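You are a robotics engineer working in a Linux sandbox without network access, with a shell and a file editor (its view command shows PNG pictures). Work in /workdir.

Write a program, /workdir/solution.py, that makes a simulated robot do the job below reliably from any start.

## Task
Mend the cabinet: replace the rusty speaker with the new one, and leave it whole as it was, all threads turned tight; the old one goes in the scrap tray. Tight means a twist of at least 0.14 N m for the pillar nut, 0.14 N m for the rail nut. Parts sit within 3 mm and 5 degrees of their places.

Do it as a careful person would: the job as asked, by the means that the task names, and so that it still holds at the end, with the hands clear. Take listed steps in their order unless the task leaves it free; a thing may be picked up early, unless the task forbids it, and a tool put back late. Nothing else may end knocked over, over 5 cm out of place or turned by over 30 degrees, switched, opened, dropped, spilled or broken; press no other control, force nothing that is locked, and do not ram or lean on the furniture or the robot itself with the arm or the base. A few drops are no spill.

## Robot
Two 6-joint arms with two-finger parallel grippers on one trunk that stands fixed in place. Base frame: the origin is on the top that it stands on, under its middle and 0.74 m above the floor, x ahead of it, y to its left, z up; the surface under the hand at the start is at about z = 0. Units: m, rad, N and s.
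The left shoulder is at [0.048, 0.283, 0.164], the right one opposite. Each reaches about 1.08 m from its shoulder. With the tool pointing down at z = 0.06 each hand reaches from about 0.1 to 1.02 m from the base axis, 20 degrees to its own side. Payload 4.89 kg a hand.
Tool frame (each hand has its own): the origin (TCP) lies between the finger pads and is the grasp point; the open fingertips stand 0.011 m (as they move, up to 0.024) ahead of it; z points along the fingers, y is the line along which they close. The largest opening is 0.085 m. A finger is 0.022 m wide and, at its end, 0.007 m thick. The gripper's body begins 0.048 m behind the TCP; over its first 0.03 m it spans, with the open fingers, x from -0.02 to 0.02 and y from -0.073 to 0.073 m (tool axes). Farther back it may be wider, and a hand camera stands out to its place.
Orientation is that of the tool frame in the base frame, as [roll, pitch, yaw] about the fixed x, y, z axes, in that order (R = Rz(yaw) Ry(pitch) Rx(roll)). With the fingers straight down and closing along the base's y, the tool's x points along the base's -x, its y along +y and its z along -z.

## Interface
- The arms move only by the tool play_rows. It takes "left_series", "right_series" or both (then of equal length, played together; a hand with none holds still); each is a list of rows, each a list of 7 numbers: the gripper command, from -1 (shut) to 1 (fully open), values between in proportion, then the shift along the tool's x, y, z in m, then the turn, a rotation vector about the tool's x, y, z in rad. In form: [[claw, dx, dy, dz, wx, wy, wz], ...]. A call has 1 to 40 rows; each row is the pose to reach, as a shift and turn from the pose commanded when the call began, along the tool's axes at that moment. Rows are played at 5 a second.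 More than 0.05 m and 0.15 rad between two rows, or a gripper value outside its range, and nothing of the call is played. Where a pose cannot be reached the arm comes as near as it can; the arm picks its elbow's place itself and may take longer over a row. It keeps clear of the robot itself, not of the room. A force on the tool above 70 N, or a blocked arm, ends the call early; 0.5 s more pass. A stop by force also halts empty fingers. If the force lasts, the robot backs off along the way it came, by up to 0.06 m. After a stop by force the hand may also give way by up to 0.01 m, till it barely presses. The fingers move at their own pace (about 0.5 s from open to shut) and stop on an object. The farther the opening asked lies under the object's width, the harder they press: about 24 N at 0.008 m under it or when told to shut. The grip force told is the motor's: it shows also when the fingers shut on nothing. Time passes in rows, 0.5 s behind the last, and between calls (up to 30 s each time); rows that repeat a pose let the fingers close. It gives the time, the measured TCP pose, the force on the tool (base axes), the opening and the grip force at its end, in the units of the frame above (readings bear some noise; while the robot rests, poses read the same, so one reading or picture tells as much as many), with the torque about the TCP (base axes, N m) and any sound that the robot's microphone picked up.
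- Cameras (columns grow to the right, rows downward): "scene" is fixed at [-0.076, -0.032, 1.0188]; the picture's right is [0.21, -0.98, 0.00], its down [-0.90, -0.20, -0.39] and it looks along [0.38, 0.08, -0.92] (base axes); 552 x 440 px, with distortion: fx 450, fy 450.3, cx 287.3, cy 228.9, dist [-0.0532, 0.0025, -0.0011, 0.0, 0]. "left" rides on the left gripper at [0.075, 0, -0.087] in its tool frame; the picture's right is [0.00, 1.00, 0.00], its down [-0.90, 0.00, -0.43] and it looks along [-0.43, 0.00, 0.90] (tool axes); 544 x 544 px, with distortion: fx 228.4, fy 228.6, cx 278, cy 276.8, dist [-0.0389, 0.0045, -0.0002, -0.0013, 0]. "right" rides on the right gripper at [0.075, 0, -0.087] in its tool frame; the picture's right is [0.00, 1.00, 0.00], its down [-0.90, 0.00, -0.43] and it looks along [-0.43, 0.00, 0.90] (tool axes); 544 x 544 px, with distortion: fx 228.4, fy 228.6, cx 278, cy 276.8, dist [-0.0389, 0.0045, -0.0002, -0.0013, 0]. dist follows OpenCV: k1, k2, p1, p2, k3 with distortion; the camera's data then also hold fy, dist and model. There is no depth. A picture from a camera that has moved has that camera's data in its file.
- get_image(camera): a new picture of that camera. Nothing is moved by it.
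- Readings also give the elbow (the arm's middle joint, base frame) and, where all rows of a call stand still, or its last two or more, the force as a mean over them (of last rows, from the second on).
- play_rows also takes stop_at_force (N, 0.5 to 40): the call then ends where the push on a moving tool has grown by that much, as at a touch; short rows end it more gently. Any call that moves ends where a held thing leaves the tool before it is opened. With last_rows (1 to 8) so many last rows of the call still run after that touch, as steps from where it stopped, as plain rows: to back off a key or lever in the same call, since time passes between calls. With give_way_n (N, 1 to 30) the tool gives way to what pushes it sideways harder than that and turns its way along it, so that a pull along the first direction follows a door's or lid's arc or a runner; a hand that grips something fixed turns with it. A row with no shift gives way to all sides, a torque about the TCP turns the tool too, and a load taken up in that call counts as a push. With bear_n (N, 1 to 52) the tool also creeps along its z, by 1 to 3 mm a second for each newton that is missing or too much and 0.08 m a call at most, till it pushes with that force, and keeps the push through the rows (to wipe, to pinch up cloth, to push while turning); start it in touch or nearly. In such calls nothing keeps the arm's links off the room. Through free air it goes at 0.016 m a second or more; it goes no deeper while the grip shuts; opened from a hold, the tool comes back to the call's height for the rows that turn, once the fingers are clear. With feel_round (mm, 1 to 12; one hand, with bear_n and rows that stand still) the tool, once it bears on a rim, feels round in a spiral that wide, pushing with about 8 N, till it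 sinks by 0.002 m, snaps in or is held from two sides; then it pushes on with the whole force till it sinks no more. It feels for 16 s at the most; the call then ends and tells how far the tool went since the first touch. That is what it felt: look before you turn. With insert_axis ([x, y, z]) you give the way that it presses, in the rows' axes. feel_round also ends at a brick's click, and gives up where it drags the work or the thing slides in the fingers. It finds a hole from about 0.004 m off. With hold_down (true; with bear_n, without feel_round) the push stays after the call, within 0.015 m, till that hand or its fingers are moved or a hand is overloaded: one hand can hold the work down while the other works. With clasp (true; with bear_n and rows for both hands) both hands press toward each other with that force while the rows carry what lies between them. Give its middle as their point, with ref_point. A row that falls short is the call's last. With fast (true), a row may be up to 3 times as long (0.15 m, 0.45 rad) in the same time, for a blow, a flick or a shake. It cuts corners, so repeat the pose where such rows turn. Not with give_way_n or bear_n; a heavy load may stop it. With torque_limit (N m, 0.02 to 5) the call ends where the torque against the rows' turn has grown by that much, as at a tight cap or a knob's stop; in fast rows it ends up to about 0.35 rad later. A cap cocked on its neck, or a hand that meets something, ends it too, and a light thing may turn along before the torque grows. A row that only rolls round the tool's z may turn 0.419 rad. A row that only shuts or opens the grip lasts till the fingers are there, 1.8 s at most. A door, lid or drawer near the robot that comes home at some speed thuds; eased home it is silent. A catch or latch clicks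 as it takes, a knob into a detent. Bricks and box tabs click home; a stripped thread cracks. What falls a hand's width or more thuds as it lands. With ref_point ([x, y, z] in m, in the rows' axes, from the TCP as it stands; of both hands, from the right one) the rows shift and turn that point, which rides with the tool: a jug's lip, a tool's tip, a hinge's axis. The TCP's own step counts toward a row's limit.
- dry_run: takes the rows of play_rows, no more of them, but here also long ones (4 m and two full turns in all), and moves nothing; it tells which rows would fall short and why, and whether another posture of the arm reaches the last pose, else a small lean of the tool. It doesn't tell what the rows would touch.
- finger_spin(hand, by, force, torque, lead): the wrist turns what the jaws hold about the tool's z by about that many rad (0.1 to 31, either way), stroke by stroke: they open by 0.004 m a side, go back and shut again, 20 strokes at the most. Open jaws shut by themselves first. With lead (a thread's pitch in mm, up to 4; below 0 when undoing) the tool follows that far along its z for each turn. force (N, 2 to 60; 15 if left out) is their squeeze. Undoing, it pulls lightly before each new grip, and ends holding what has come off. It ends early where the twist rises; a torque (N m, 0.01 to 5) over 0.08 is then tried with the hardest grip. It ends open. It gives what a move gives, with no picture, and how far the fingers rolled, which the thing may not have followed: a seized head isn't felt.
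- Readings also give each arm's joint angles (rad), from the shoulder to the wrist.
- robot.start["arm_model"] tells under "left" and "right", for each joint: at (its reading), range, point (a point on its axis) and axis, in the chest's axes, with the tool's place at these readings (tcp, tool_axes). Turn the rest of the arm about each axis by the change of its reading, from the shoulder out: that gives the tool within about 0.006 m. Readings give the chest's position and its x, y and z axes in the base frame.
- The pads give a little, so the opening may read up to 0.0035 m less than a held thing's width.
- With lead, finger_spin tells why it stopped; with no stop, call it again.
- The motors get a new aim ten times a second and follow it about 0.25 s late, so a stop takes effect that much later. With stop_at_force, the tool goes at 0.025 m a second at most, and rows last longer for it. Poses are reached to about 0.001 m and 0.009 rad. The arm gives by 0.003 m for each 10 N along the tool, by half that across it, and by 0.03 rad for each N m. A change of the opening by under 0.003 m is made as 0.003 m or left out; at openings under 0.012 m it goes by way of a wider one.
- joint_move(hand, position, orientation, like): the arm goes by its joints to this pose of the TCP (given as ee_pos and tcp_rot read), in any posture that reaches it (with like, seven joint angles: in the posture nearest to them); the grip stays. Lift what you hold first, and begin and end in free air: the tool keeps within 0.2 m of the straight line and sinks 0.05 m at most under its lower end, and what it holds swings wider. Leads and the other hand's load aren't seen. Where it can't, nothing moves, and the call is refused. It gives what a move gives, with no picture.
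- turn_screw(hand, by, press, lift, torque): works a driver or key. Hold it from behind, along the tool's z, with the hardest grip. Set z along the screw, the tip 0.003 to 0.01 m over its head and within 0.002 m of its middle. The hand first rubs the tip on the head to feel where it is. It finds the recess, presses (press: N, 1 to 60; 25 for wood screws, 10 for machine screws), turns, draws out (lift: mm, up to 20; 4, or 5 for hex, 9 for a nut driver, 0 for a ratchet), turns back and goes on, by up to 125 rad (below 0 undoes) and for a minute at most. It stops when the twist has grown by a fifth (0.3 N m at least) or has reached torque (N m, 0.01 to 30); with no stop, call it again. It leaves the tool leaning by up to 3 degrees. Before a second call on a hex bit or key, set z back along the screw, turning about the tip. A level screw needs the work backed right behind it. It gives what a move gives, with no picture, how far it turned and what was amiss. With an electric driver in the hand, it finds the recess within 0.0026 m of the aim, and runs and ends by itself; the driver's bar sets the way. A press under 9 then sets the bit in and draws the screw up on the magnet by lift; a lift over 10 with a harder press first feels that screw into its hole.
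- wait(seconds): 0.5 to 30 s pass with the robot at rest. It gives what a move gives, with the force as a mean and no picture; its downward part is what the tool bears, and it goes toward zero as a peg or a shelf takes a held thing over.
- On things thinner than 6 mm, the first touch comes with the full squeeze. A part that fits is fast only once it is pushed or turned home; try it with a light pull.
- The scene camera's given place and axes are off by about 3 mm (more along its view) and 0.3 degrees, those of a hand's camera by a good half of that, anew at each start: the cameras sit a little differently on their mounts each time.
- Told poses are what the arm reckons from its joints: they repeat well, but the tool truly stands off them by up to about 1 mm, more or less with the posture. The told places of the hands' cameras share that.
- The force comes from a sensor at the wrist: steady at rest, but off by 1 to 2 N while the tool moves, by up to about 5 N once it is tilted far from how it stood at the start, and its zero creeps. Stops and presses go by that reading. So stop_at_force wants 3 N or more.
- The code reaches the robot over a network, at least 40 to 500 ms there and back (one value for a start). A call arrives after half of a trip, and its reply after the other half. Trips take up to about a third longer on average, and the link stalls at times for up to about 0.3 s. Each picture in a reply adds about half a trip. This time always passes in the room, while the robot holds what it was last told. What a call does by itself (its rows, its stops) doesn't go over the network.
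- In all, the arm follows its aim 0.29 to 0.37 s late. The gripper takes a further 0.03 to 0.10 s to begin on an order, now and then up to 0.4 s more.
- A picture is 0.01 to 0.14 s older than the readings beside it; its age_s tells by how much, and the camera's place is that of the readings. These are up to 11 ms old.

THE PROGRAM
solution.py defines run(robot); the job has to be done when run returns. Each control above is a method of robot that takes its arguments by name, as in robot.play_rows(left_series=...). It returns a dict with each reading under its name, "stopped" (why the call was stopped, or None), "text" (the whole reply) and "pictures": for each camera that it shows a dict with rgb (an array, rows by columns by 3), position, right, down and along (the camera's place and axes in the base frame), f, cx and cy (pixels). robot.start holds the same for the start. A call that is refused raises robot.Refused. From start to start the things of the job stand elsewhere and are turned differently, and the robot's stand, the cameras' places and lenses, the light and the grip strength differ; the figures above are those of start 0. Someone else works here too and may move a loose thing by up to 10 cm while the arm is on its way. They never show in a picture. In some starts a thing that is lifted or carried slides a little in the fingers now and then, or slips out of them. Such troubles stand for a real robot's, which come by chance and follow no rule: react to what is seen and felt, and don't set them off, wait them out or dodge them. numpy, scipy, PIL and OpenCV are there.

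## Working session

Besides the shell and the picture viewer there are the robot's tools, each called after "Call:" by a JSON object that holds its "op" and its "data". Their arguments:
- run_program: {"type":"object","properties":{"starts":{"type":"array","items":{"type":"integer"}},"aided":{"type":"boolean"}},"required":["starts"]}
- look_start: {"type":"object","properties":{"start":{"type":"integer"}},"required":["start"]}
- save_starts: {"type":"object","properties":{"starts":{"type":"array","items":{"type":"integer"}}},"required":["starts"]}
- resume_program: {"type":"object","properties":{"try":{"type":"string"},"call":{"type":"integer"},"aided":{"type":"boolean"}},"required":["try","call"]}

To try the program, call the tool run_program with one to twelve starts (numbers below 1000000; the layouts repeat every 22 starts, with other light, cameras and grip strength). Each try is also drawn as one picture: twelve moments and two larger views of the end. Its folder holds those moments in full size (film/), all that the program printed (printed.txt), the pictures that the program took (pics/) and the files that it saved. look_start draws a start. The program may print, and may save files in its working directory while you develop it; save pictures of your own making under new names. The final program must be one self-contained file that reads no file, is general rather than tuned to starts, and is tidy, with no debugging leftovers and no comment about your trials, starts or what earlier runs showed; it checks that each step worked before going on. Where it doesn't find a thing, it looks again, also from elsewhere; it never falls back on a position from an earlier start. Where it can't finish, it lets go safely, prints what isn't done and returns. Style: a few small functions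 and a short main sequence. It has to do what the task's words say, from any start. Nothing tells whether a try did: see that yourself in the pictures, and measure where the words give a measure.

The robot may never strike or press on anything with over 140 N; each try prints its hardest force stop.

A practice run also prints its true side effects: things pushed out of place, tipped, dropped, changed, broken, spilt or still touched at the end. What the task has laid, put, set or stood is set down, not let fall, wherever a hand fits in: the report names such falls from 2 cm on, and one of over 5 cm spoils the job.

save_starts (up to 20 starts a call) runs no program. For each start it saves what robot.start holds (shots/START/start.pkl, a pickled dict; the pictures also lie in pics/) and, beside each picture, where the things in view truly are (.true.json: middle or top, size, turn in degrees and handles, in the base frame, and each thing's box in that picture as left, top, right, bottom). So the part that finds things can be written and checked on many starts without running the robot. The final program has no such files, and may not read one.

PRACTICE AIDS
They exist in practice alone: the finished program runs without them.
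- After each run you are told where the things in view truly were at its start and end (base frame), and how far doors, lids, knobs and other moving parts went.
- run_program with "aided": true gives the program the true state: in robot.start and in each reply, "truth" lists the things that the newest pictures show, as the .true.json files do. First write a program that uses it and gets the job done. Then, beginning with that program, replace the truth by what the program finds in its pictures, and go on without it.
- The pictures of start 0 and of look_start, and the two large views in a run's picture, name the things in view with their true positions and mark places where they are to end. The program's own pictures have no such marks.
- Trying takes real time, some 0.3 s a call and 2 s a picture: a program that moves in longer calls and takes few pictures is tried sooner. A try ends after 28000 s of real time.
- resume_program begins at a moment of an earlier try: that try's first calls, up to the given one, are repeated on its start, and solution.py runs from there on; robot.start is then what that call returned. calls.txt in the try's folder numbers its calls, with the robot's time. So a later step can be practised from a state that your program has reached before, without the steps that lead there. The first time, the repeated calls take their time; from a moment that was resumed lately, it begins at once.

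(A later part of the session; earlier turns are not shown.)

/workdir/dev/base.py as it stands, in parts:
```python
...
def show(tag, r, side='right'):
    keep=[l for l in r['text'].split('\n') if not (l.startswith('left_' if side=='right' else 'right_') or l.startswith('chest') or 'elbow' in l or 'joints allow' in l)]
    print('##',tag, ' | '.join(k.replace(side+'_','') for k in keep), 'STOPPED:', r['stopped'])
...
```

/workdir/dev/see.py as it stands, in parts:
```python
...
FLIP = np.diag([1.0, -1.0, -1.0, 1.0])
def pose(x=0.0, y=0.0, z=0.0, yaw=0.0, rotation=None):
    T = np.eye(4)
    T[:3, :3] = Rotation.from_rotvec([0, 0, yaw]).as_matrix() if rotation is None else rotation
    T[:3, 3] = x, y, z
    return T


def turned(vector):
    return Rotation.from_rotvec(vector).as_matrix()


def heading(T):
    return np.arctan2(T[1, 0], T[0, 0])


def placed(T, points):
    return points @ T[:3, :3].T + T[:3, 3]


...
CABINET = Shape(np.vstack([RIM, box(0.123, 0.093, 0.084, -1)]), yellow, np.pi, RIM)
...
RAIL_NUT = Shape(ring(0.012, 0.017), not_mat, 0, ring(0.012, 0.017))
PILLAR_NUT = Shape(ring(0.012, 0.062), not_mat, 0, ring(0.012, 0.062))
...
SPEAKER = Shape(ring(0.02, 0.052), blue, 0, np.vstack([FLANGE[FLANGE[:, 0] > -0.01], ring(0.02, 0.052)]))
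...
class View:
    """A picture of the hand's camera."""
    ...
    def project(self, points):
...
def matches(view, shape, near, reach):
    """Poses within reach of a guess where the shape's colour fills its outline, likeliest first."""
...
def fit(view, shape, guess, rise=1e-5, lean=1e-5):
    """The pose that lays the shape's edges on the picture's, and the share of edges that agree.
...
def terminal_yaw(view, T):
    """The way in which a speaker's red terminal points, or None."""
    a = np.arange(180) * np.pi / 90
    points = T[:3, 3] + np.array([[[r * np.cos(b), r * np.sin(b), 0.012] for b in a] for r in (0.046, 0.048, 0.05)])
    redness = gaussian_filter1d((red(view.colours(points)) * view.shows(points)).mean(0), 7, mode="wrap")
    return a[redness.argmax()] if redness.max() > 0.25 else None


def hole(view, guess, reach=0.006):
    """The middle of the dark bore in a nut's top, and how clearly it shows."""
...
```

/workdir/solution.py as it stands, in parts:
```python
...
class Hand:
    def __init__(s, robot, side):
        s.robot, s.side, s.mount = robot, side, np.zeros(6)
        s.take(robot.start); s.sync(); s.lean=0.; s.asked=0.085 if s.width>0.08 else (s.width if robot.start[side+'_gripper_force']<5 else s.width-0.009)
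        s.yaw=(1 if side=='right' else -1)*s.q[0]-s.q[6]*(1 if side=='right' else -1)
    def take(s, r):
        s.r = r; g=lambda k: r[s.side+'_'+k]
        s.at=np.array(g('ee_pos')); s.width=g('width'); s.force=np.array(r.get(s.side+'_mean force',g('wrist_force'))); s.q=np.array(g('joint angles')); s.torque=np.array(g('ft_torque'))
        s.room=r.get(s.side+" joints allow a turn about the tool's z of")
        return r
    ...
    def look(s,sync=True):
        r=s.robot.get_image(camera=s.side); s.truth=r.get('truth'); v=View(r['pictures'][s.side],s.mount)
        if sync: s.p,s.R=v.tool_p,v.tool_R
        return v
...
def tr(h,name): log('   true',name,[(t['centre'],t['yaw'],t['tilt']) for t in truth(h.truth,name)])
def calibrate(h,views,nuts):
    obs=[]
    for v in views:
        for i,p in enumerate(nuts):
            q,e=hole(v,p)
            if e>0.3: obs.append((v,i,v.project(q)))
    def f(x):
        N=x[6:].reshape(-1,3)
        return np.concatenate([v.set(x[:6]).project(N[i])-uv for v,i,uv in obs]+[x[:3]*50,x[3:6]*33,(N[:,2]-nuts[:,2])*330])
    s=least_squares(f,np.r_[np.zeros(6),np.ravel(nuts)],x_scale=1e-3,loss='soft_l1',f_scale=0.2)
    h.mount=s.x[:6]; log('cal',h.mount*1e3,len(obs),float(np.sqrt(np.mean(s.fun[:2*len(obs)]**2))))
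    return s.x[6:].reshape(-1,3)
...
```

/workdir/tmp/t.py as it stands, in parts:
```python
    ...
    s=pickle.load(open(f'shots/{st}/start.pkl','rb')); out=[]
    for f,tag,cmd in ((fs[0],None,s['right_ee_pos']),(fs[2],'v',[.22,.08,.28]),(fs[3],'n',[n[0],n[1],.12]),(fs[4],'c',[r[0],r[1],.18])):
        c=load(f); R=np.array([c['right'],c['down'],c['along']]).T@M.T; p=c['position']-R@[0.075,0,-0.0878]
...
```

View /workdir/tmp/m1.png

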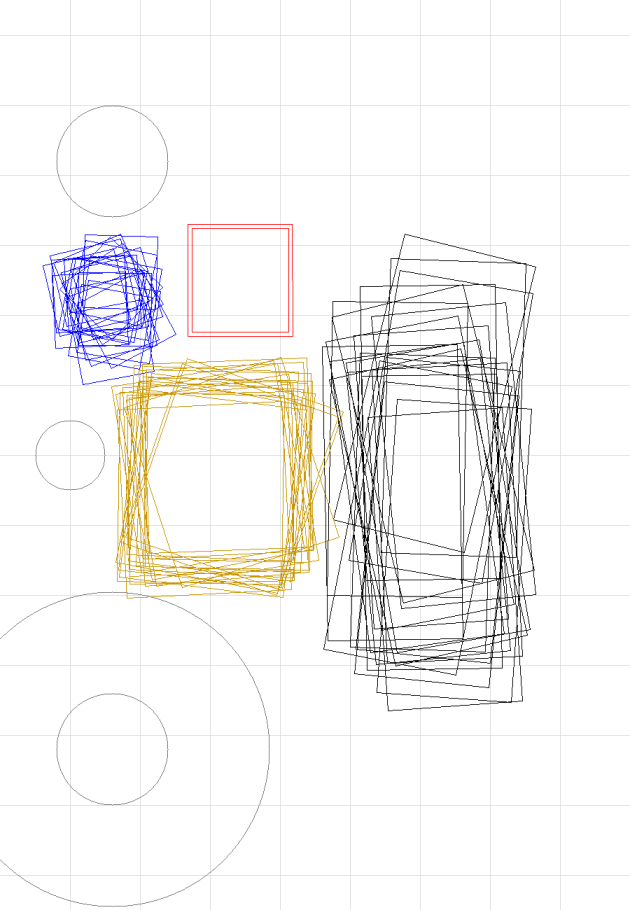

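```bash
cd /workdir; cat > dev/act.py <<'EOF'


def top_of(shape):
    return np.array([0, 0, shape.outline[0, 2]])


def refine(view, shape, guess):
    """The exact pose of a thing that seems to stand at the guess, or None if it isn't there."""
    if shape in (RAIL_NUT, PILLAR_NUT):
        middle, clearness = hole(view, placed(guess, top_of(shape)))
        T = pose(*middle - top_of(shape), heading(guess))
        return T if clearness > 0.3 else None
    if shape is SPEAKER:
        yaw = terminal_yaw(view, guess)
        if yaw is None:
            return None
        guess = pose(*guess[:3, 3], yaw)
    T, agree = fit(view, shape, guess)
    return T if agree > 0.45 else None


def find(view, shape, near, reach, others=()):
    """The pose of a thing within reach of a guess, or None. others are known things that look alike."""
    for guess in matches(view, shape, near, reach):
        pixel = view.project(placed(guess, top_of(shape)))
        if all(np.linalg.norm(view.project(other) - pixel) > 8 for other in others):
            T = refine(view, shape, guess)
            if T is not None:
                return T
    return None


# ---------------------------------------------------------------- moving

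class Trouble(Exception):
    """A step that could not be done."""


class Slipped(Trouble):
    """The held part has left the fingers."""


HIGH = 0.2          # at this height a held part clears the cabinet
EIGHTH = np.pi / 4  # a nut has a flat every eighth of a turn


class Hand:
    """One arm with its gripper and camera. Rows are given in the hand's pose, with the opening in m."""

    def __init__(self, robot, side):
        self.robot, self.side = robot, side
        self.mount, self.asked, self.part = np.zeros(6), 0.085, None
        self.read(robot.start)
        self.aim = self.pose

    def read(self, reply):
        self.reply = {k[len(self.side) + 1:]: v for k, v in reply.items() if k.startswith(self.side)}
        r = self.reply
        self.pose = pose(*r["ee_pos"], rotation=Rotation.from_euler("xyz", r["tcp_rot"]).as_matrix()) @ FLIP
        self.width, self.force = r["width"], np.array(r.get("mean force", r["wrist_force"]))
        self.twist, self.room = r["ft_torque"][2], r.get("joints allow a turn about the tool's z of")
        joints = r["joint angles"]
        self.wrist = (joints[0] - joints[6]) * (1 if self.side == "right" else -1) - np.pi

    def play(self, rows, **options):
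        """Plays the rows and tells whether they were stopped."""
        series = np.array(rows, float) * [1 / 0.0425, 1, -1, -1, 1, -1, -1] - [1, 0, 0, 0, 0, 0, 0]
        reply = self.robot.play_rows(**{self.side + "_series": series.clip(None, [1] + 6 * [9]).tolist()}, **options)
        self.read(reply)
        self.asked = rows[-1][0]
        gave_way = reply["stopped"] or "bear_n" in options
        self.aim = self.pose if gave_way else self.aim @ pose(*rows[-1][1:4], rotation=turned(rows[-1][4:]))
        if self.part and self.width < self.part.width - 0.005:
            raise Slipped(f"the {self.part.name} slipped out")
        return bool(reply["stopped"])

    def go(self, target, opening=None, step=0.048, **options):
        """Moves straight to the pose and tells whether a touch stopped it."""
        ends = []
        for T, near in ((self.aim, self.wrist), (target, -2.4)):
            yaw = near + (heading(T) - near + np.pi) % (2 * np.pi) - np.pi
            ends.append(np.r_[T[:3, 3], yaw, Rotation.from_matrix((pose(yaw=-yaw) @ T)[:3, :3]).as_rotvec()])
        change = ends[1] - ends[0]
        n = int(max(np.linalg.norm(change[:3]) / step, np.linalg.norm(change[3:]) / 0.14)) + 1
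        way = [pose(*v[:4]) @ pose(rotation=turned(v[4:])) for v in np.linspace(*ends, n + 1)[1:]]
        for i in range(0, n, 20):
            steps = [np.linalg.inv(self.aim) @ T for T in way[i:i + 20]]
            rows = [[opening or self.asked, *T[:3, 3], *Rotation.from_matrix(T[:3, :3]).as_rotvec()] for T in steps]
            if self.play(rows, **options):
                if not options:
                    raise Trouble("the arm was stopped on its way")
                return True
        if np.linalg.norm(self.pose[:3, 3] - target[:3, 3]) > 0.006:
            raise Trouble("a place is out of reach")
        return False

    def rise(self, z=HIGH, **options):
        if self.aim[2, 3] < z - 0.002:
            self.go(pose(z=z - self.aim[2, 3]) @ self.aim, **options)

    def travel(self, target, opening=None):
        """Goes up, across and down to the pose."""
        z = max(HIGH, target[2, 3])
        self.rise()
        self.go(pose(z=z - target[2, 3]) @ target, opening)
        if z > target[2, 3] and self.go(target, stop_at_force=None):
            raise Trouble("something is in the way")

    def grip(self, opening):
        self.play([[opening, 0, 0, 0, 0, 0, 0]] * 2)

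    def roll(self, by, **options):
        return self.play(rolls(self.asked, 0, by), **options)

    def look(self):
        view = View(self.robot.get_image(camera=self.side)["pictures"][self.side], self.mount, max(self.width, 0.02))
        self.aim = view.hand
        return view


def rolls(opening, start, end, z=0.0):
    """Rows that roll the wrist, counter-clockwise from above."""
    return [[opening, 0, 0, z, 0, 0, a] for a in np.linspace(start, end, int(abs(end - start) / 0.41) + 2)[1:]]
EOF
sed -i 's/if z > target\[2, 3\] and self.go(target, stop_at_force=None):/if z > target[2, 3]:/; s/raise Trouble("something is in the way")/self.go(target)/' dev/act.py
sed -i 's/^Shape = namedtuple.*/Shape = type("Shape", (namedtuple("Shape", "outline colour period edges"),), {"__eq__": lambda a, b: a is b})/' dev/see.py
cat > dev/dbg.py <<'EOF'


import sys as _sys
_LOG = open('log.txt', 'w')
def log(*a):
    _LOG.write(' '.join(str(np.round(x, 4).tolist()).replace(' ', '') if isinstance(x, (np.ndarray, float)) else str(x) for x in a) + '\n'); _LOG.flush()
def mm(T):
    return '(%.1f %.1f %.1f | %.2f %.2f %.2f)' % (*T[:3, 3] * 1e3, *np.degrees(Rotation.from_matrix(T[:3, :3]).as_euler('xyz')))
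def _who():
    f, names = _sys._getframe(2), []
    while f and f.f_code.co_name != 'run':
        names.append(f.f_code.co_name); f = f.f_back
    return '.'.join(n for n in names[::-1][-3:] if not n.startswith('_'))
class _Spy:
    def __init__(s, robot): s.r, s.start, s.n, s.truth, s.seen = robot, robot.start, 0, None, {}
    def __getattr__(s, name):
        def call(**kw):
            r = getattr(s.r, name)(**kw); s.n += 1
            if name == 'get_image':
                s.truth = r.get('truth'); out = []
                for t in s.truth or []:
                    if 'centre' in t and t['name'] != 'leaflet':
                        k = (t['name'], tuple(t['centre']), t['yaw'], t['tilt'])
                        if k not in s.seen: s.seen[k] = 1; out.append('%s %s y%d t%d' % (t['name'][:8], (np.array(t['centre']) * 1e3).round().astype(int).tolist(), t['yaw'], t['tilt']))
                log(s.n, _who(), 'LOOK', '; '.join(out).replace(', ', ','))
            elif 'right_ee_pos' in r:
                g = lambda k: r['right_' + k]
                extra = [l for l in r['text'].split('\n') if not l.startswith(('left', 'right', 'chest', 't:', 'head', 'stopped')) and l.strip()]
                log(s.n, _who(), 't%.0f' % r['t'], np.array(g('ee_pos')) * 1e3, 'q%.2f' % (g('joint angles')[0] - g('joint angles')[6] - np.pi), 'F', np.round(r.get('right_mean force', g('wrist_force')), 1), 'T', np.array(g('ft_torque')),
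                    'w%.1f' % (g('width') * 1e3), 'g%.0f' % g('gripper_force'), {k: v for k, v in kw.items() if 'series' not in k} or '', (r['stopped'] or '')[:70], extra or '')
            return r
        return call
def _trace(name):
    f = globals()[name]
    def _g(*a, **k):
        r = f(*a, **k); show = lambda x: mm(x) if isinstance(x, np.ndarray) and x.shape == (4, 4) else (np.round(x * 1e3, 2).tolist() if isinstance(x, np.ndarray) else (round(float(x), 2) if isinstance(x, float) else x))
        log('    =', name, *([show(x) for x in r] if isinstance(r, tuple) else [show(r)])); return r
    globals()[name] = _g
for _n in ('fit', 'hole', 'in_hand', 'find_cabinet', 'calibrate'):
    if _n in globals(): _trace(_n)
_run = run
def run(robot):
    _run(_Spy(robot))
EOF
cat > dev/e5.py <<'EOF'


def mk(name,shape,width): return type('P',(),dict(name=name,shape=shape,width=width))
def run(robot):
    h=Hand(robot,'right'); h.mount=np.array([1.8961,0.6108,0.1552,-1.501,0.8578,1.1046])*1e-3; h.asked=0.075
    fix=pose(0.0004,0.00025)
    def cab(C):
        h.travel(C@pose(z=HIGH)); v=h.look(); T,q=fit(v,CABINET,C@np.linalg.inv(fix)); return T@fix,v
    def held_fit(v,shape,held):
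        T,q=max((fit(v,shape,v.hand@pose(z=-dz)@held,rise=0.002,lean=0.05) for dz in (0,0.004)),key=lambda x:x[1]); held=np.linalg.inv(v.hand)@T; log('HELD',mm(held),q); return held
    def feel(w,n=8):
        z=h.pose.copy(); h.play([[h.asked,0,0,0,0,0,0]]*2,bear_n=n,feel_round=w); log('FELT',mm(np.linalg.inv(z)@h.pose))
    C,v=cab(pose(0.204,-0.028,0,np.radians(-92.3)))
    h.travel(pose(0.06,0.2,HIGH,-1.57)); S=find(h.look(),SPEAKER,pose(0.06,0.2,0,-1.57),0.12)
    h.travel(S@pose(z=0.11),0.075); S=find(h.look(),SPEAKER,S,0.01); h.go(S@pose(z=0.057)); h.grip(0.035)
    held=held_fit(h.look(),SPEAKER,pose(z=-0.057)); h.rise(); held=held_fit(h.look(),SPEAKER,held)
    for off in ((0,0),(0.001,0),(0,0.002),(0,0)):
        C,v=cab(C); held=held_fit(v,SPEAKER,held); at=lambda z: C@pose(*off,z)@np.linalg.inv(held)
        h.go(at(0.036)); held=held_fit(h.look(),SPEAKER,held); h.go(at(0.034)); h.go(at(0.013),step=0.003,stop_at_force=4); z=(h.pose@held)[2,3]; log('SPK',off,z)
        if z>0.02: feel(3); log('SPK after',(h.pose@held)[2,3])
        held_fit(h.look(),SPEAKER,held)
        if off!=(0,0) or not hasattr(h,'once'): h.once=1; h.rise(0.1,step=0.005)
    h.grip(0.075); h.rise(0.12); fit(h.look(),SPEAKER,C@pose(z=0.016),rise=0.002,lean=0.05)
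    for spot,stud,offs,mode in (((0.32,-0.28),(0.042,0.042),((0,0),(0.0007,0),(0,0.001),(0.002,0),(0,-0.002),(0,0)),0),((0.32,-0.36),(-0.042,-0.042),((0,0),),1)):
        N=pose(*spot,0,-1.9); h.travel(N@pose(z=0.11),0.032); N=find(h.look(),PILLAR_NUT,N,0.02); h.go(N@pose(z=0.074)); h.grip(0.013)
        v=h.look(); held=np.linalg.inv(v.hand)@refine(v,PILLAR_NUT,N); log('HELD',mm(held))
        for i,off in enumerate(offs):
            C,v=cab(C); log('NOW',mm(np.linalg.inv(v.hand)@refine(v,PILLAR_NUT,v.hand@held))); at=lambda z: C@pose(stud[0]+off[0],stud[1]+off[1],z)@np.linalg.inv(held)
            h.go(at(0.036)); h.look(); h.go(at(0.034)); h.go(at(0.02),step=0.002,stop_at_force=4); z=(h.pose@held)[2,3]; log('NUT',off,z)
            if z>0.027 or i==0: feel(3,6); log('NUT after',mm(np.linalg.inv(C)@h.pose@held)); h.look()
            if i<len(offs)-1: h.rise(0.12,step=0.005)
        y0=h.wrist; h.play(rolls(0.013,0,-2*EIGHTH,-0.0005)); h.play([[0.013,0,0,0.002,0,0,0]]*3); log('PULL'); h.play([[0.013,0,0,-0.002,0,0,0]]); tot=y0-h.wrist
        h.play([[0.032,0,0,0,0,0,0],[0.032,*held[:2,3],0,0,0,0]])
        for k in range(9):
            back=np.floor(-h.room[1]/EIGHTH)*EIGHTH
            h.play([[0.032,0,0,0,0,0,0]]+rolls(0.032,0,back)+[[0.032,0,0,0,0,0,back],[0.013,0,0,0,0,0,back]]+[[0.013,0,0,-0.0007,0,0,back]]*2); y0=h.wrist
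            stop=h.roll(-(h.room[0]-0.05),torque_limit=0.15); tot+=y0-h.wrist; log('TOT',tot)
            if stop or (mode==1 and tot>32): break
        h.look()
        if mode==0:
            for k in range(6):
                if h.room[0]<0.15: break
                h.play([[0.013,0,0,0,0,0,-0.1]]*3); robot.wait(seconds=0.5); h.look()
            h.grip(0.032); h.look()
        else:
            h.read(robot.finger_spin(hand='right',by=10,force=30,torque=0.25,lead=0.8)); h.aim=h.pose; h.asked=0.032; h.look()
        h.rise(); h.look()
EOF
cat dev/see.py dev/act.py dev/e5.py dev/dbg.py > solution.py; python3 -c "import solution"; rm -f log.txt
```

```text
(no output)
```

Call:
{"op": "resume_program", "data": {"try": "006_start1", "call": 199, "aided": true}}

```text
start 1: the program ran to its end; ended at 1052 s after 202 calls; force stops 0; side effects: none; picture: runs/007_start1/film.png
truly, at the start (base frame, m): practice cabinet middle [0.217, -0.028, 0.054], turned -92.0 degrees; new speaker middle [0.045, 0.22, 0.026], turned -102.0 degrees; back rail middle [0.204, -0.028, 0.09], turned -92.0 degrees; pillar nut middle [0.164, 0.016, 0.05], turned -92.0 degrees; pillar nut middle [0.248, 0.012, 0.05], turned -92.0 degrees; pillar nut middle [0.161, -0.068, 0.05], turned -92.0 degrees; pillar nut middle [0.245, -0.072, 0.05], turned -92.0 degrees; rail nut middle [0.21, 0.101, 0.104], turned -92.0 degrees; rail nut middle [0.199, -0.157, 0.104], turned -92.0 degrees; rusty speaker middle [0.204, -0.028, 0.042], turned -92.0 degrees; scrap tray top [0.243, 0.25, 0.004], turned -90.0 degrees; leaflet middle [0.517, -0.096, 0.133], turned -89.0 degrees
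truly, at the end (base frame, m): practice cabinet middle [0.213, -0.031, 0.054], turned -94.0 degrees; new speaker middle [0.2, -0.03, 0.042], turned -94.0 degrees; back rail middle [0.42, -0.501, 0.006], turned 180.0 degrees; pillar nut middle [0.161, 0.014, 0.05], turned -82.0 degrees; pillar nut middle [0.24, -0.075, 0.05], turned -85.0 degrees; rail nut middle [0.241, -0.36, 0.009], turned -59.0 degrees; rail nut middle [0.241, -0.28, 0.009], turned -73.0 degrees; rusty speaker middle [0.244, 0.249, 0.03], turned -90.0 degrees; scrap tray middle [0.243, 0.25, 0.014], turned -90.0 degrees; leaflet middle [0.517, -0.096, 0.133], turned -89.0 degrees
```

```bash
cd /workdir; cut -c1-330 runs/007_start1/log.txt | head -150
```

```text
1 rise.go.play t621 [203.7,-27.8,199.2] q-1.62 F [0.0,-0.2,-0.1] T [0.03,-0.01,-0.01] w75.2 g0   
2 travel.go.play t623 [203.8,-27.7,199.7] q-1.61 F [-0.1,0.2,-0.1] T [-0.04,-0.01,-0.01] w75.2 g0   
3 cab.look LOOK practice [217,-29,54] y-92 t0; new spea [45,220,26] y-102 t0; back rai [420,-501,6] y180 t0; pillar n [391,-280,31] y-45 t0; pillar n [390,-360,31] y-58 t0; pillar n [320,-360,31] y-55 t0; pillar n [320,-281,31] y-44 t0; rail nut [241,-360,9] y-59 t0; rail nut [241,-280,9] y-73 t0; rusty sp [244,249,30] y-90 t0; 
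    = fit (203.3 -27.6 -0.0 | -0.00 0.00 -92.44) 0.77
4 travel.go.play t626 [59.4,198.8,199.9] q-1.57 F [0.2,-0.3,0.2] T [0.04,-0.01,-0.01] w75.2 g0   
5 look LOOK 
    = fit (44.5 219.8 -0.0 | 0.00 -0.00 -101.51) 0.9
6 travel.go.play t628 [44.7,220.2,199.8] q-1.77 F [0.1,0.0,0.7] T [0.01,-0.01,0.03] w75.2 g0   
7 travel.go.play t630 [45.2,220.9,110.4] q-1.77 F [0.5,0.7,0.4] T [-0.1,0.08,0.02] w75.2 g0   
8 look LOOK 
    = fit (44.8 220.0 -0.0 | -0.00 0.00 -101.69) 0.85
9 go.play t632 [45.0,219.8,57.6] q-1.78 F [0.0,0.5,0.7] T [-0.06,-0.02,0.01] w75.2 g0   
10 grip.play t634 [45.2,219.7,57.6] q-1.78 F [-0.3,-0.1,1.7] T [-0.06,0.53,0.16] w56.0 g35   
11 look LOOK 
    = fit (45.0 219.8 -0.4 | 0.08 0.05 -101.74) 0.88
    = fit (44.9 219.8 -0.5 | 0.03 -0.02 -101.75) 0.85
HELD (-0.4 0.0 -57.9 | 0.22 0.13 -0.00) 0.8804
12 rise.go.play t636 [44.3,219.5,199.2] q-1.77 F [0.3,0.3,-4.9] T [-0.04,0.02,0.0] w56.0 g34   
13 look LOOK new spea [44,220,168] y-102 t0
    = fit (43.8 219.8 141.9 | -0.05 0.00 -101.82) 0.88
    = fit (43.9 219.8 141.8 | -0.03 -0.06 -101.82) 0.89
HELD (-0.3 -0.1 -57.9 | 0.09 -0.06 -0.07) 0.8913
14 travel.go.play t640 [202.6,-28.6,201.0] q-1.61 F [-0.1,0.4,-3.7] T [-0.08,-0.04,0.01] w56.0 g35   
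15 travel.go.play t641 [202.6,-28.4,201.0] q-1.61 F [-0.1,0.5,-3.9] T [-0.08,-0.01,0.0] w56.0 g35   
16 cab.look LOOK new spea [203,-28,169] y-92 t0
    = fit (203.4 -28.0 -0.0 | -0.00 0.00 -92.48) 0.83
    = fit (202.8 -28.3 143.0 | 0.32 -0.13 -92.52) 0.95
    = fit (202.8 -28.2 142.8 | 0.31 -0.18 -92.51) 0.93
HELD (-0.3 0.2 -57.9 | 0.32 -0.06 0.01) 0.9457
17 go.play t643 [204.5,-28.5,94.1] q-1.61 F [-0.1,-0.1,-3.7] T [0.03,-0.05,0.03] w56.0 g35   
18 look LOOK new spea [204,-28,62] y-92 t0
    = fit (203.7 -27.7 35.7 | -0.29 0.44 -92.02) 0.86
    = fit (203.7 -27.6 35.6 | -0.28 0.41 -92.01) 0.83
HELD (-0.6 -0.2 -58.0 | -0.07 0.22 0.50) 0.8587
19 go.play t645 [204.4,-28.5,92.4] q-1.63 F [0.1,0.4,-3.4] T [-0.03,-0.01,0.02] w56.0 g35   
20 go.play t648 [203.8,-28.7,73.7] q-1.62 F [0.1,0.7,-2.4] T [-0.05,0.1,0.04] w56.0 g35 {'stop_at_force': 4} stopped in row 8 (right hand): the force on the tool changed by as muc 
SPK (0, 0) 0.0157
21 look LOOK new spea [204,-29,42] y-93 t0
    = fit (203.9 -28.3 15.9 | 0.33 0.09 -92.65) 0.84
    = fit (203.9 -28.3 15.8 | 0.36 0.03 -92.68) 0.84
HELD (-0.8 -0.0 -58.1 | 0.11 0.34 0.35) 0.837
22 rise.go.play t651 [204.2,-28.9,99.5] q-1.62 F [-0.4,0.1,-3.8] T [-0.01,-0.06,-0.01] w56.0 g34   
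23 rise.go.play t653 [204.0,-28.7,200.1] q-1.62 F [0.0,0.2,-4.3] T [-0.04,-0.02,0.0] w56.0 g35   
24 travel.go.play t654 [204.0,-28.5,199.3] q-1.62 F [-0.3,0.2,-4.5] T [-0.04,-0.07,-0.01] w56.0 g35   
25 travel.go.play t656 [204.0,-28.5,199.2] q-1.62 F [-0.3,0.3,-4.4] T [-0.06,-0.08,-0.01] w56.0 g35   
26 cab.look LOOK new spea [204,-28,168] y-92 t0
    = fit (203.2 -28.1 -0.0 | -0.00 0.00 -92.48) 0.82
    = fit (203.7 -28.1 141.3 | 0.10 0.39 -92.32) 0.86
    = fit (203.7 -28.1 141.2 | 0.09 0.32 -92.33) 0.84
HELD (-0.7 0.0 -58.1 | 0.16 0.33 0.31) 0.8587
27 go.play t658 [203.4,-29.7,95.4] q-1.62 F [0.4,-0.3,-3.6] T [0.03,0.02,0.02] w56.0 g35   
28 look LOOK new spea [204,-30,63] y-92 t0
    = fit (203.0 -29.2 36.8 | -0.39 0.28 -92.20) 0.88
    = fit (203.1 -29.2 36.6 | -0.33 0.20 -92.19) 0.88
HELD (-0.8 -0.2 -58.0 | -0.15 0.45 0.42) 0.8804
29 go.play t660 [203.9,-29.6,91.6] q-1.62 F [-0.8,-0.2,-3.5] T [0.05,-0.12,0.02] w56.0 g35   
30 go.play t662 [203.7,-29.6,88.2] q-1.63 F [-0.2,0.2,-2.6] T [0.05,-0.07,0.02] w56.0 g34 {'stop_at_force': 4} stopped in row 4 (right hand): the force on the tool changed by as muc 
SPK (0.001, 0) 0.0302
31 feel.play t667 [203.4,-29.0,73.4] q-1.61 F [-0.4,0.1,1.5] T [-0.03,0.02,0.0] w56.0 g34 {'bear_n': 8, 'feel_round': 3} stopped in row 2 (right hand): it sank and bears again, or is held fro ['the right tool went since the first touch: [-0.0003, 0.0006, -0.0147]']
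FELT (-0.8 -0.4 -14.8 | -0.46 0.00 0.63)
SPK after 0.0154
32 look LOOK new spea [204,-29,42] y-92 t0
    = fit (203.2 -28.7 15.7 | -0.11 0.05 -92.10) 0.86
    = fit (203.2 -28.7 15.6 | -0.11 -0.01 -92.09) 0.86
HELD (-0.8 -0.1 -57.9 | 0.03 0.60 0.46) 0.8571
33 rise.go.play t670 [203.6,-28.9,99.5] q-1.61 F [-0.3,0.9,-4.4] T [-0.12,-0.06,-0.01] w56.0 g35   
34 rise.go.play t671 [203.7,-28.7,199.8] q-1.61 F [0.3,-0.2,-4.7] T [0.03,0.01,0.01] w56.0 g35   
35 travel.go.play t673 [203.8,-28.6,199.8] q-1.61 F [0.2,0.6,-4.8] T [-0.07,-0.01,0.01] w56.0 g35   
36 travel.go.play t674 [203.8,-28.7,199.7] q-1.61 F [0.2,0.4,-4.5] T [-0.02,0.02,0.01] w56.0 g35   
37 cab.look LOOK 
    = fit (203.3 -27.9 -0.0 | -0.00 0.00 -92.43) 0.84
    = fit (203.4 -27.8 141.7 | -0.01 0.47 -92.14) 0.91
    = fit (203.4 -27.8 141.6 | -0.04 0.38 -92.15) 0.92
HELD (-0.8 0.0 -58.0 | 0.13 0.45 0.38) 0.9239
38 go.play t677 [205.8,-28.6,94.4] q-1.61 F [-0.4,-0.1,-3.6] T [0.03,-0.09,0.01] w56.0 g35   
39 look LOOK new spea [206,-28,63] y-92 t0
    = fit (205.4 -28.1 36.4 | -0.02 0.28 -92.12) 0.89
    = fit (205.4 -28.1 36.3 | -0.01 0.25 -92.12) 0.89
HELD (-0.7 -0.2 -57.8 | -0.16 0.58 0.40) 0.8913
40 go.play t679 [205.8,-28.4,92.1] q-1.62 F [-0.3,-0.2,-3.6] T [0.02,-0.06,0.0] w56.0 g35   
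41 go.play t680 [206.1,-28.4,88.5] q-1.62 F [0.2,-0.3,-2.6] T [0.12,-0.03,0.01] w56.0 g35 {'stop_at_force': 4} stopped in row 4 (right hand): the force on the tool changed by as muc 
SPK (0, 0.002) 0.0307
42 feel.play t687 [204.0,-29.0,73.3] q-1.62 F [-0.2,-0.1,2.3] T [-0.08,-0.1,-0.08] w56.0 g35 {'bear_n': 8, 'feel_round': 3} stopped in row 2 (right hand): it sank and bears again, or is held fro ['the right tool went since the first touch: [-0.002, -0.0003, -0.0151]']
FELT (0.5 -2.1 -15.2 | 0.01 -0.63 0.40)
SPK after 0.0155
43 look LOOK 
    = fit (204.0 -28.7 15.5 | -0.13 0.24 -92.15) 0.84
    = fit (204.0 -28.7 15.4 | -0.13 0.16 -92.16) 0.84
HELD (-1.6 -0.3 -57.8 | -0.23 1.60 0.48) 0.8444
44 rise.go.play t690 [204.0,-28.9,99.9] q-1.62 F [0.5,0.5,-4.6] T [-0.07,0.05,0.0] w56.0 g34   
45 rise.go.play t692 [204.0,-28.5,199.6] q-1.62 F [0.1,0.4,-4.4] T [-0.06,-0.02,-0.01] w56.0 g35   
46 travel.go.play t693 [204.0,-27.5,200.5] q-1.62 F [-0.3,0.1,-4.1] T [-0.02,-0.07,0.01] w56.0 g35   
47 travel.go.play t694 [204.0,-27.6,200.4] q-1.62 F [-0.4,0.4,-4.1] T [-0.04,-0.07,0.01] w56.0 g35   
48 cab.look LOOK new spea [204,-27,169] y-92 t1
    = fit (203.3 -28.0 -0.0 | -0.00 0.00 -92.49) 0.84
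    = fit (203.8 -26.5 142.7 | -0.12 1.40 -92.30) 0.93
    = fit (203.8 -26.4 142.5 | -0.14 1.33 -92.29) 0.93
HELD (-1.4 -0.1 -57.8 | -0.04 1.42 0.30) 0.9341
49 go.play t697 [203.3,-29.1,93.7] q-1.62 F [-0.2,0.4,-3.7] T [-0.07,-0.04,0.03] w56.0 g35   
50 look LOOK new spea [203,-29,62] y-92 t0
    = fit (202.6 -29.0 35.7 | -0.33 0.35 -92.09) 0.86
    = fit (202.6 -29.0 35.6 | -0.30 0.26 -92.10) 0.87
HELD (-1.5 -0.3 -57.8 | -0.26 1.45 0.52) 0.8681
51 go.play t699 [203.8,-27.9,92.4] q-1.62 F [-0.2,-0.6,-3.5] T [0.07,-0.05,0.03] w56.0 g34   
52 go.play t701 [203.4,-28.2,73.4] q-1.62 F [0.3,-0.1,-1.5] T [0.17,0.06,-0.02] w56.0 g34 {'stop_at_force': 4} stopped in row 7 (right hand): the force on the tool changed by as muc 
SPK (0, 0) 0.0156
53 look LOOK 
    = fit (203.6 -28.2 15.8 | 0.17 0.11 -92.58) 0.83
    = fit (203.6 -28.2 15.7 | 0.16 0.01 -92.58) 0.84
HELD (-1.7 -0.3 -57.8 | -0.23 1.63 0.52) 0.8444
54 grip.play t704 [203.6,-28.0,73.4] q-1.62 F [0.3,0.3,0.5] T [-0.01,0.05,-0.01] w75.2 g0   
55 rise.go.play t705 [203.8,-27.9,120.0] q-1.62 F [-0.3,0.2,-0.2] T [-0.04,-0.05,-0.02] w75.2 g0   
56 look LOOK 
    = fit (203.4 -28.2 15.1 | -0.01 -0.11 -92.76) 0.86
57 rise.go.play t707 [203.9,-27.4,199.8] q-1.62 F [0.1,0.5,0.3] T [-0.08,0.01,0.0] w75.2 g0   
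58 travel.go.play t710 [320.8,-279.6,200.6] q-1.90 F [-0.2,0.3,0.0] T [-0.08,-0.04,0.01] w32.1 g0   
59 travel.go.play t711 [321.0,-279.8,111.4] q-1.90 F [0.5,0.2,0.2] T [-0.03,0.04,0.01] w32.1 g0   
60 look LOOK 
    = hole [319.72, -280.61, 62.0] 1.6047018
61 go.play t713 [319.1,-280.9,73.4] q-1.90 F [0.4,0.7,0.2] T [-0.11,0.02,0.03] w32.1 g0   
62 grip.play t715 [319.2,-281.0,73.5] q-1.90 F [0.4,0.6,0.9] T [-0.08,0.08,0.01] w23.9 g34   
63 look LOOK pillar n [320,-280,31] y-44 t0
    = hole [318.84, -280.67, 62.0] 1.4435625
HELD (-0.0 0.0 -73.5 | 0.12 -0.20 0.01)
64 rise.go.play t718 [319.1,-280.1,200.0] q-1.90 F [-0.7,0.4,-0.7] T [-0.07,-0.13,0.01] w23.9 g34   
65 travel.go.play t720 [203.3,-27.9,199.7] q-1.61 F [0.3,-0.1,0.6] T [0.01,0.02,0.02] w23.9 g34   
66 travel.go.play t721 [203.3,-27.9,199.6] q-1.61 F [0.3,-0.1,0.5] T [0.04,0.02,0.02] w23.9 g34   
67 cab.look LOOK pillar n [204,-28,157] y-27 t1
    = fit (203.4 -27.8 -0.0 | -0.00 0.00 -92.48) 0.9
    = hole [203.34, -28.0, 188.11] 1.8502885
NOW (-0.3 -0.4 -73.5 | -0.32 0.03 0.01)
68 go.play t724 [243.4,-72.1,109.3] q-1.61 F [-0.3,0.6,0.8] T [-0.1,-0.09,0.02] w23.9 g34   
69 look LOOK pillar n [244,-71,67] y-27 t0
70 go.play t726 [244.3,-72.0,107.0] q-1.61 F [-0.6,0.2,0.8] T [-0.05,-0.1,0.01] w23.9 g34   
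71 go.play t728 [243.8,-72.5,97.4] q-1.61 F [0.8,0.3,0.8] T [-0.08,0.05,0.02] w23.9 g34 {'stop_at_force': 4} stopped in row 8 (right hand): the force on the tool changed by as muc 
NUT (0, 0) 0.0239
72 feel.play t733 [243.7,-72.7,97.4] q-1.61 F [-0.1,-0.7,6.1] T [0.02,0.0,0.04] w23.9 g34 {'bear_n': 6, 'feel_round': 3} stopped in row 2 (right hand): it sank and bears again, or is held fro ['the right tool went since the first touch: [-0.0001, -0.0003, 0.0]']
FELT (0.2 -0.1 0.0 | 0.11 0.40 0.12)
NUT after (41.9 41.8 24.0 | 0.03 0.38 0.19)
73 look LOOK pillar n [244,-72,55] y-28 t0
74 rise.go.play t736 [243.9,-72.6,119.6] q-1.61 F [-0.2,-0.4,-0.4] T [0.05,-0.07,0.0] w23.9 g34   
75 rise.go.play t738 [244.0,-72.5,199.6] q-1.61 F [0.4,-0.1,0.4] T [0.0,0.03,0.01] w23.9 g33   
76 travel.go.play t739 [204.0,-27.7,199.7] q-1.61 F [0.0,-0.1,-0.5] T [0.02,0.0,0.0] w23.9 g34   
77 travel.go.play t740 [204.0,-27.8,199.8] q-1.61 F [0.2,-0.4,-0.4] T [0.09,0.02,0.0] w23.9 g34   
78 cab.look LOOK practice [216,-29,54] y-93 t0; new spea [203,-29,42] y-93 t0; pillar n [204,-28,157] y-28 t1
    = fit (202.8 -28.1 -0.0 | -0.00 0.00 -92.60) 0.9
    = hole [203.43, -27.49, 188.39] 1.8043525
NOW (-0.6 -0.0 -73.5 | 0.01 0.27 0.01)
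79 go.play t743 [243.1,-73.1,110.2] q-1.61 F [0.6,0.3,1.2] T [-0.06,0.04,0.01] w23.9 g34   
80 look LOOK pillar n [244,-73,67] y-28 t1
```

```bash
cd /workdir; sed -n '151,$p' runs/007_start1/log.txt | grep -v 'rise.go\|travel.go\|= fit\|= hole' | sed "s/stopped in row \([0-9]*\) (right hand): \(.\{22\}\)[^[]*/STOP\1 \2/; s/'the right tool went since the first touch//" | cut -c1-260
```

```text
81 go.play t745 [243.5,-72.6,106.8] q-1.62 F [-0.3,0.2,0.7] T [-0.05,-0.08,0.03] w23.9 g34   
82 go.play t747 [243.5,-72.9,97.4] q-1.62 F [0.1,0.4,1.2] T [-0.05,-0.01,0.03] w23.9 g34 {'stop_at_force': 4} STOP7 the force on the tool 
NUT (0.0007, 0) 0.0239
87 cab.look LOOK pillar n [203,-28,157] y-28 t0
NOW (-0.1 0.3 -73.5 | 0.29 -0.23 0.01)
88 go.play t756 [243.9,-73.6,109.7] q-1.61 F [-0.2,0.6,0.6] T [-0.1,-0.04,0.02] w23.9 g34   
89 look LOOK pillar n [244,-73,67] y-28 t0
90 go.play t758 [244.0,-73.0,107.4] q-1.62 F [-0.2,0.5,0.6] T [-0.07,-0.05,0.01] w23.9 g34   
91 go.play t760 [243.1,-73.1,102.6] q-1.62 F [-1.5,-0.1,-0.2] T [-0.05,0.14,-0.01] w23.9 g34 {'stop_at_force': 4} STOP5 the force on the tool 
NUT (0, 0.001) 0.0291
92 feel.play t768 [242.8,-73.7,97.1] q-1.62 F [-1.0,-0.0,5.6] T [0.06,-0.13,0.02] w23.9 g34 {'bear_n': 6, 'feel_round': 3} STOP2 it sank and bears agai[: [-0.0002, -0.0002, -0.0001]']
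FELT (0.6 -0.3 -5.5 | 0.23 0.46 0.11)
NUT after (41.9 42.7 23.7 | 0.33 0.38 -0.16)
93 look LOOK pillar n [243,-73,55] y-29 t0
98 cab.look LOOK practice [215,-30,54] y-93 t0; new spea [202,-30,42] y-93 t0; pillar n [203,-28,158] y-29 t1
NOW (-0.1 -0.2 -73.5 | -0.13 -0.24 0.01)
99 go.play t777 [241.8,-75.9,109.6] q-1.62 F [-0.1,0.1,0.7] T [-0.01,-0.04,0.02] w23.9 g34   
100 look LOOK pillar n [242,-76,67] y-29 t1
101 go.play t779 [241.7,-75.6,107.7] q-1.62 F [-0.1,-0.4,0.3] T [0.06,-0.04,0.02] w23.9 g34   
102 go.play t781 [241.7,-75.8,104.5] q-1.62 F [-0.2,0.4,1.7] T [-0.04,-0.07,0.02] w23.9 g33 {'stop_at_force': 4} STOP4 the force on the tool 
NUT (0.002, 0) 0.031
103 feel.play t784 [241.5,-75.2,97.5] q-1.62 F [-0.4,0.6,4.2] T [-0.03,-0.04,0.01] w23.9 g34 {'bear_n': 6, 'feel_round': 3} STOP2 it sank and bears agai[: [-0.0002, 0.0003, -0.0071]']
FELT (-0.6 -0.2 -7.0 | 0.00 0.11 0.00)
NUT after (43.4 41.8 24.0 | 0.03 0.03 0.08)
104 look LOOK practice [215,-31,54] y-93 t0; new spea [202,-30,42] y-94 t0; pillar n [242,-74,55] y-30 t0
109 cab.look LOOK new spea [202,-31,42] y-94 t0; pillar n [202,-29,157] y-30 t0
NOW (-0.3 -0.2 -73.5 | -0.10 -0.08 0.01)
110 go.play t794 [239.7,-75.1,110.2] q-1.63 F [0.0,-0.2,0.0] T [0.03,0.01,0.02] w23.9 g34   
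111 look LOOK pillar n [240,-74,67] y-30 t0
112 go.play t796 [239.6,-74.1,107.0] q-1.63 F [-0.1,-0.3,0.6] T [0.04,-0.04,0.01] w23.9 g34   
113 go.play t798 [239.5,-74.0,104.5] q-1.63 F [0.7,-0.1,1.3] T [0.04,0.07,0.0] w23.9 g34 {'stop_at_force': 4} STOP4 the force on the tool 
NUT (0, -0.002) 0.031
114 feel.play t802 [240.9,-75.0,97.4] q-1.63 F [-0.0,-0.7,5.0] T [-0.03,-0.04,0.02] w23.9 g34 {'bear_n': 6, 'feel_round': 3} STOP2 it sank and bears agai[: [0.0013, -0.001, -0.0072]']
FELT (1.0 1.5 -7.1 | 0.47 -0.52 -0.00)
NUT after (42.6 42.4 23.9 | 0.38 -0.31 -0.24)
115 look LOOK practice [214,-31,54] y-93 t0; new spea [201,-30,42] y-94 t0; pillar n [241,-74,55] y-31 t0
120 cab.look LOOK pillar n [201,-29,158] y-31 t0
NOW (-0.2 -0.2 -73.5 | -0.22 -0.07 0.01)
121 go.play t812 [240.7,-74.4,109.2] q-1.63 F [0.1,0.4,0.7] T [-0.06,0.02,0.01] w23.9 g33   
122 look LOOK pillar n [241,-74,66] y-31 t1
123 go.play t814 [240.6,-74.8,108.1] q-1.62 F [0.1,0.6,1.0] T [-0.07,0.01,0.02] w23.9 g34   
124 go.play t816 [240.4,-75.3,97.5] q-1.62 F [-0.8,-0.5,1.0] T [0.01,-0.11,0.0] w23.9 g34 {'stop_at_force': 4} STOP7 the force on the tool 
NUT (0, 0) 0.024
125 play t818 [239.9,-74.8,97.2] q-3.20 F [-3.8,0.7,0.9] T [-0.06,-0.02,0.03] w23.9 g33   
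126 play t820 [239.9,-74.8,97.2] q-3.20 F [-2.7,0.8,-4.2] T [0.02,0.0,0.03] w23.9 g34   
PULL
127 play t822 [240.0,-74.7,97.2] q-3.20 F [-3.9,-0.5,1.1] T [-0.03,0.05,0.03] w23.9 g34   
128 play t824 [239.9,-74.8,97.1] q-3.20 F [-0.2,0.1,0.8] T [-0.02,-0.01,0.01] w31.6 g0   
129 play t828 [240.7,-74.7,96.9] q-0.06 F [-0.5,-0.2,1.2] T [-0.06,-0.02,0.03] w23.9 g35   
130 roll.play t832 [240.6,-74.2,96.3] q-5.42 F [-0.5,0.2,0.1] T [-0.03,-0.09,0.03] w23.9 g35 {'torque_limit': 0.15}  
TOT 6.933
131 play t838 [240.9,-74.6,97.0] q0.08 F [-0.7,-1.4,3.4] T [0.05,0.07,0.02] w23.9 g34   
132 roll.play t842 [240.9,-74.6,96.3] q-5.28 F [-0.9,-0.5,2.9] T [-0.05,-0.08,0.03] w23.9 g35 {'torque_limit': 0.15}  
TOT 12.296
133 play t847 [240.4,-74.5,95.4] q0.22 F [-0.3,-1.5,1.0] T [0.02,-0.04,0.03] w23.9 g34   
134 roll.play t851 [240.3,-74.5,94.8] q-5.32 F [0.0,0.5,0.9] T [-0.04,0.01,0.03] w23.7 g34 {'torque_limit': 0.15}  
TOT 17.831
135 play t857 [240.7,-74.5,95.0] q0.18 F [-0.6,-0.5,3.1] T [-0.04,0.01,0.01] w23.9 g35   
136 roll.play t861 [240.5,-74.3,94.3] q-5.36 F [-0.2,-0.4,0.9] T [0.03,-0.04,0.03] w23.7 g35 {'torque_limit': 0.15}  
TOT 23.364
137 play t867 [240.5,-74.8,94.2] q0.14 F [0.0,-0.3,0.6] T [0.12,0.01,0.03] w23.7 g35   
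138 roll.play t870 [240.5,-74.7,93.5] q-5.39 F [-0.3,-0.5,0.3] T [0.01,-0.07,0.03] w23.7 g35 {'torque_limit': 0.15}  
TOT 28.898
139 play t876 [240.3,-75.1,93.7] q0.10 F [-4.2,-1.1,3.5] T [-0.05,0.0,0.02] w23.7 g34   
140 roll.play t880 [240.2,-75.0,93.0] q-5.25 F [-4.3,-0.5,0.8] T [-0.07,-0.15,0.03] w23.7 g34 {'torque_limit': 0.15}  
TOT 34.249
141 play t886 [240.4,-74.9,92.7] q0.24 F [-0.3,-0.8,1.1] T [-0.18,0.03,0.04] w23.7 g34   
142 roll.play t889 [239.9,-74.8,92.3] q-3.67 F [-1.5,-0.9,-0.3] T [0.07,-0.18,0.08] w22.8 g33 {'torque_limit': 0.15} STOP12 the torque grew by the
TOT 38.167
143 look LOOK practice [214,-31,54] y-94 t0; new spea [201,-31,42] y-94 t0; pillar n [240,-75,50] y-71 t0
144 play t892 [239.8,-74.8,92.3] q-3.74 F [0.0,0.0,1.4] T [0.06,-0.17,0.26] w22.4 g31   
145  t893 [239.8,-74.8,92.3] q-3.74 F [-0.0,0.3,1.6] T [0.07,-0.16,0.16] w22.4 g31 {'seconds': 0.5}  
146 look LOOK pillar n [240,-75,50] y-76 t0
147 play t896 [239.8,-74.7,92.3] q-3.83 F [-0.3,0.2,1.0] T [-0.06,-0.1,0.35] w22.8 g31   
148  t897 [239.8,-74.7,92.3] q-3.84 F [-0.6,0.5,1.3] T [-0.13,0.04,0.2] w22.8 g31 {'seconds': 0.5}  
149 look LOOK pillar n [240,-75,50] y-82 t0
150 play t899 [239.7,-74.6,92.3] q-3.93 F [0.0,0.4,0.7] T [0.04,-0.11,0.32] w23.2 g32   
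151  t901 [239.8,-74.6,92.3] q-3.94 F [-0.1,0.6,1.4] T [0.1,-0.12,0.16] w23.2 g33 {'seconds': 0.5}  
152 look LOOK pillar n [240,-75,50] y-84 t0
153 play t903 [239.7,-74.5,92.2] q-4.04 F [0.0,-0.2,0.7] T [0.19,-0.15,0.31] w23.7 g34   
154  t905 [239.7,-74.5,92.2] q-4.05 F [-0.1,-0.0,1.3] T [0.06,0.03,0.14] w23.7 g34 {'seconds': 0.5}  
155 look LOOK 
156 play t907 [239.8,-74.4,92.2] q-4.14 F [0.1,0.8,0.9] T [-0.07,-0.04,0.26] w23.9 g35   
157  t909 [239.8,-74.4,92.2] q-4.14 F [0.2,1.3,1.5] T [0.03,-0.17,0.1] w23.9 g35 {'seconds': 0.5}  
158 look LOOK pillar n [240,-75,50] y-85 t0
159 play t911 [239.8,-74.3,92.1] q-4.24 F [0.3,0.5,0.6] T [-0.01,-0.05,0.23] w23.9 g35   
160  t912 [239.8,-74.3,92.1] q-4.24 F [0.5,0.8,1.1] T [0.02,-0.05,0.17] w23.9 g34 {'seconds': 0.5}  
161 look LOOK 
162 grip.play t915 [239.9,-75.3,92.1] q-4.24 F [0.0,0.4,0.5] T [0.0,0.0,0.01] w32.1 g0   
163 look LOOK 
165 look LOOK 
168 look LOOK 
169 go.play t926 [319.2,-359.8,74.1] q-1.90 F [0.9,0.3,1.4] T [-0.02,0.11,0.02] w32.1 g0   
170 grip.play t928 [319.5,-360.1,73.7] q-1.89 F [-0.0,0.3,1.8] T [-0.06,-0.05,0.03] w23.2 g32   
171 look LOOK pillar n [320,-360,31] y-54 t0
HELD (0.4 -0.4 -73.6 | -0.29 -0.07 -0.25)
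175 cab.look LOOK pillar n [203,-30,157] y-40 t0
NOW (0.3 0.1 -73.6 | 0.13 0.08 -0.25)
176 go.play t937 [161.3,14.6,109.7] q-1.64 F [-0.2,-0.1,0.7] T [0.01,-0.04,0.01] w23.2 g32   
177 look LOOK pillar n [162,15,67] y-40 t0
178 go.play t939 [161.4,14.7,107.0] q-1.63 F [0.0,-0.4,1.2] T [0.06,-0.04,0.02] w23.2 g33   
179 go.play t942 [161.8,14.6,97.5] q-1.63 F [-0.5,-0.7,1.1] T [0.15,0.02,0.03] w22.8 g32 {'stop_at_force': 4} STOP8 the force on the tool 
NUT (0, 0) 0.0239
180 feel.play t946 [161.8,15.3,97.4] q-1.63 F [-0.6,-0.4,6.5] T [0.09,-0.03,0.05] w22.4 g30 {'bear_n': 6, 'feel_round': 3} STOP2 it sank and bears agai[: [0.0, 0.0006, -0.0001]']
FELT (-0.7 -0.0 -0.1 | 0.06 -0.11 0.06)
NUT after (-42.7 -41.7 23.8 | -0.03 -0.19 0.34)
181 look LOOK pillar n [162,14,55] y-47 t0
182 play t948 [162.5,14.5,97.1] q-3.20 F [3.2,-4.0,-0.7] T [0.06,-0.18,0.05] w22.4 g30   
183 play t950 [162.5,14.5,97.1] q-3.20 F [3.6,-2.4,-4.3] T [0.02,-0.24,0.05] w22.4 g30   
PULL
184 play t951 [162.5,14.5,97.1] q-3.20 F [3.2,-3.7,0.3] T [0.01,-0.18,0.05] w22.4 g30   
185 play t954 [160.9,16.0,97.2] q-3.19 F [0.1,0.3,0.1] T [-0.04,0.01,0.02] w32.3 g0   
186 play t958 [161.8,14.8,96.9] q0.73 F [2.2,-2.8,1.4] T [-0.16,-0.09,0.02] w22.0 g28   
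187 roll.play t962 [161.6,14.9,95.9] q-4.98 F [1.0,-4.0,1.4] T [0.05,0.08,0.03] w22.0 g28 {'torque_limit': 0.15}  
TOT 7.277
188 play t969 [162.3,14.8,95.8] q0.52 F [3.1,-3.5,0.9] T [0.09,-0.22,-0.01] w22.0 g34   
189 roll.play t973 [161.9,15.2,95.3] q-5.02 F [1.0,-1.1,0.9] T [0.24,0.08,0.06] w22.0 g35 {'torque_limit': 0.15}  
TOT 12.811
190 play t979 [162.0,14.7,95.6] q0.48 F [0.9,-2.5,1.1] T [-0.08,-0.04,0.01] w22.0 g28   
191 roll.play t983 [161.7,15.0,94.8] q-5.05 F [1.6,-4.6,0.9] T [0.12,0.15,0.03] w22.0 g28 {'torque_limit': 0.15}  
TOT 18.342
192 play t989 [162.1,15.0,94.4] q0.45 F [3.0,-3.1,1.2] T [-0.19,-0.05,0.03] w22.0 g35   
193 roll.play t993 [161.8,15.3,93.7] q-5.09 F [2.3,-1.0,0.6] T [0.05,0.26,0.04] w22.0 g34 {'torque_limit': 0.15}  
TOT 23.875
194 play t999 [161.2,14.8,93.9] q0.40 F [-0.4,-3.7,4.5] T [-0.12,-0.06,0.01] w22.0 g28   
195 roll.play t1003 [161.2,14.9,93.1] q-4.95 F [0.7,-4.2,2.1] T [0.05,0.12,0.03] w22.0 g28 {'torque_limit': 0.15}  
TOT 29.23
196 play t1010 [161.7,15.0,93.0] q0.55 F [0.2,-3.3,1.1] T [-0.02,-0.01,0.0] w22.0 g34   
197 roll.play t1014 [161.2,15.5,92.2] q-4.99 F [1.3,-1.0,1.2] T [0.04,0.22,0.04] w22.0 g35 {'torque_limit': 0.15}  
TOT 34.766
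198 look LOOK practice [213,-31,54] y-94 t0; new spea [200,-30,42] y-94 t0; pillar n [161,15,50] y119 t0
199  t1048 [160.7,14.5,91.6] q-2.20 F [-0.4,-0.1,0.3] T [0.02,-0.07,0.01] w34.4 g0 {'hand': 'right', 'by': 10, 'force': 30, 'torque': 0.25, 'lead': 0.8} the twist at the wrist rose to the torque asked for ['fingers rolled: 3.299', 'strokes: 4']
200 look LOOK pillar n [161,14,50] y-82 t0
202 look LOOK 
```

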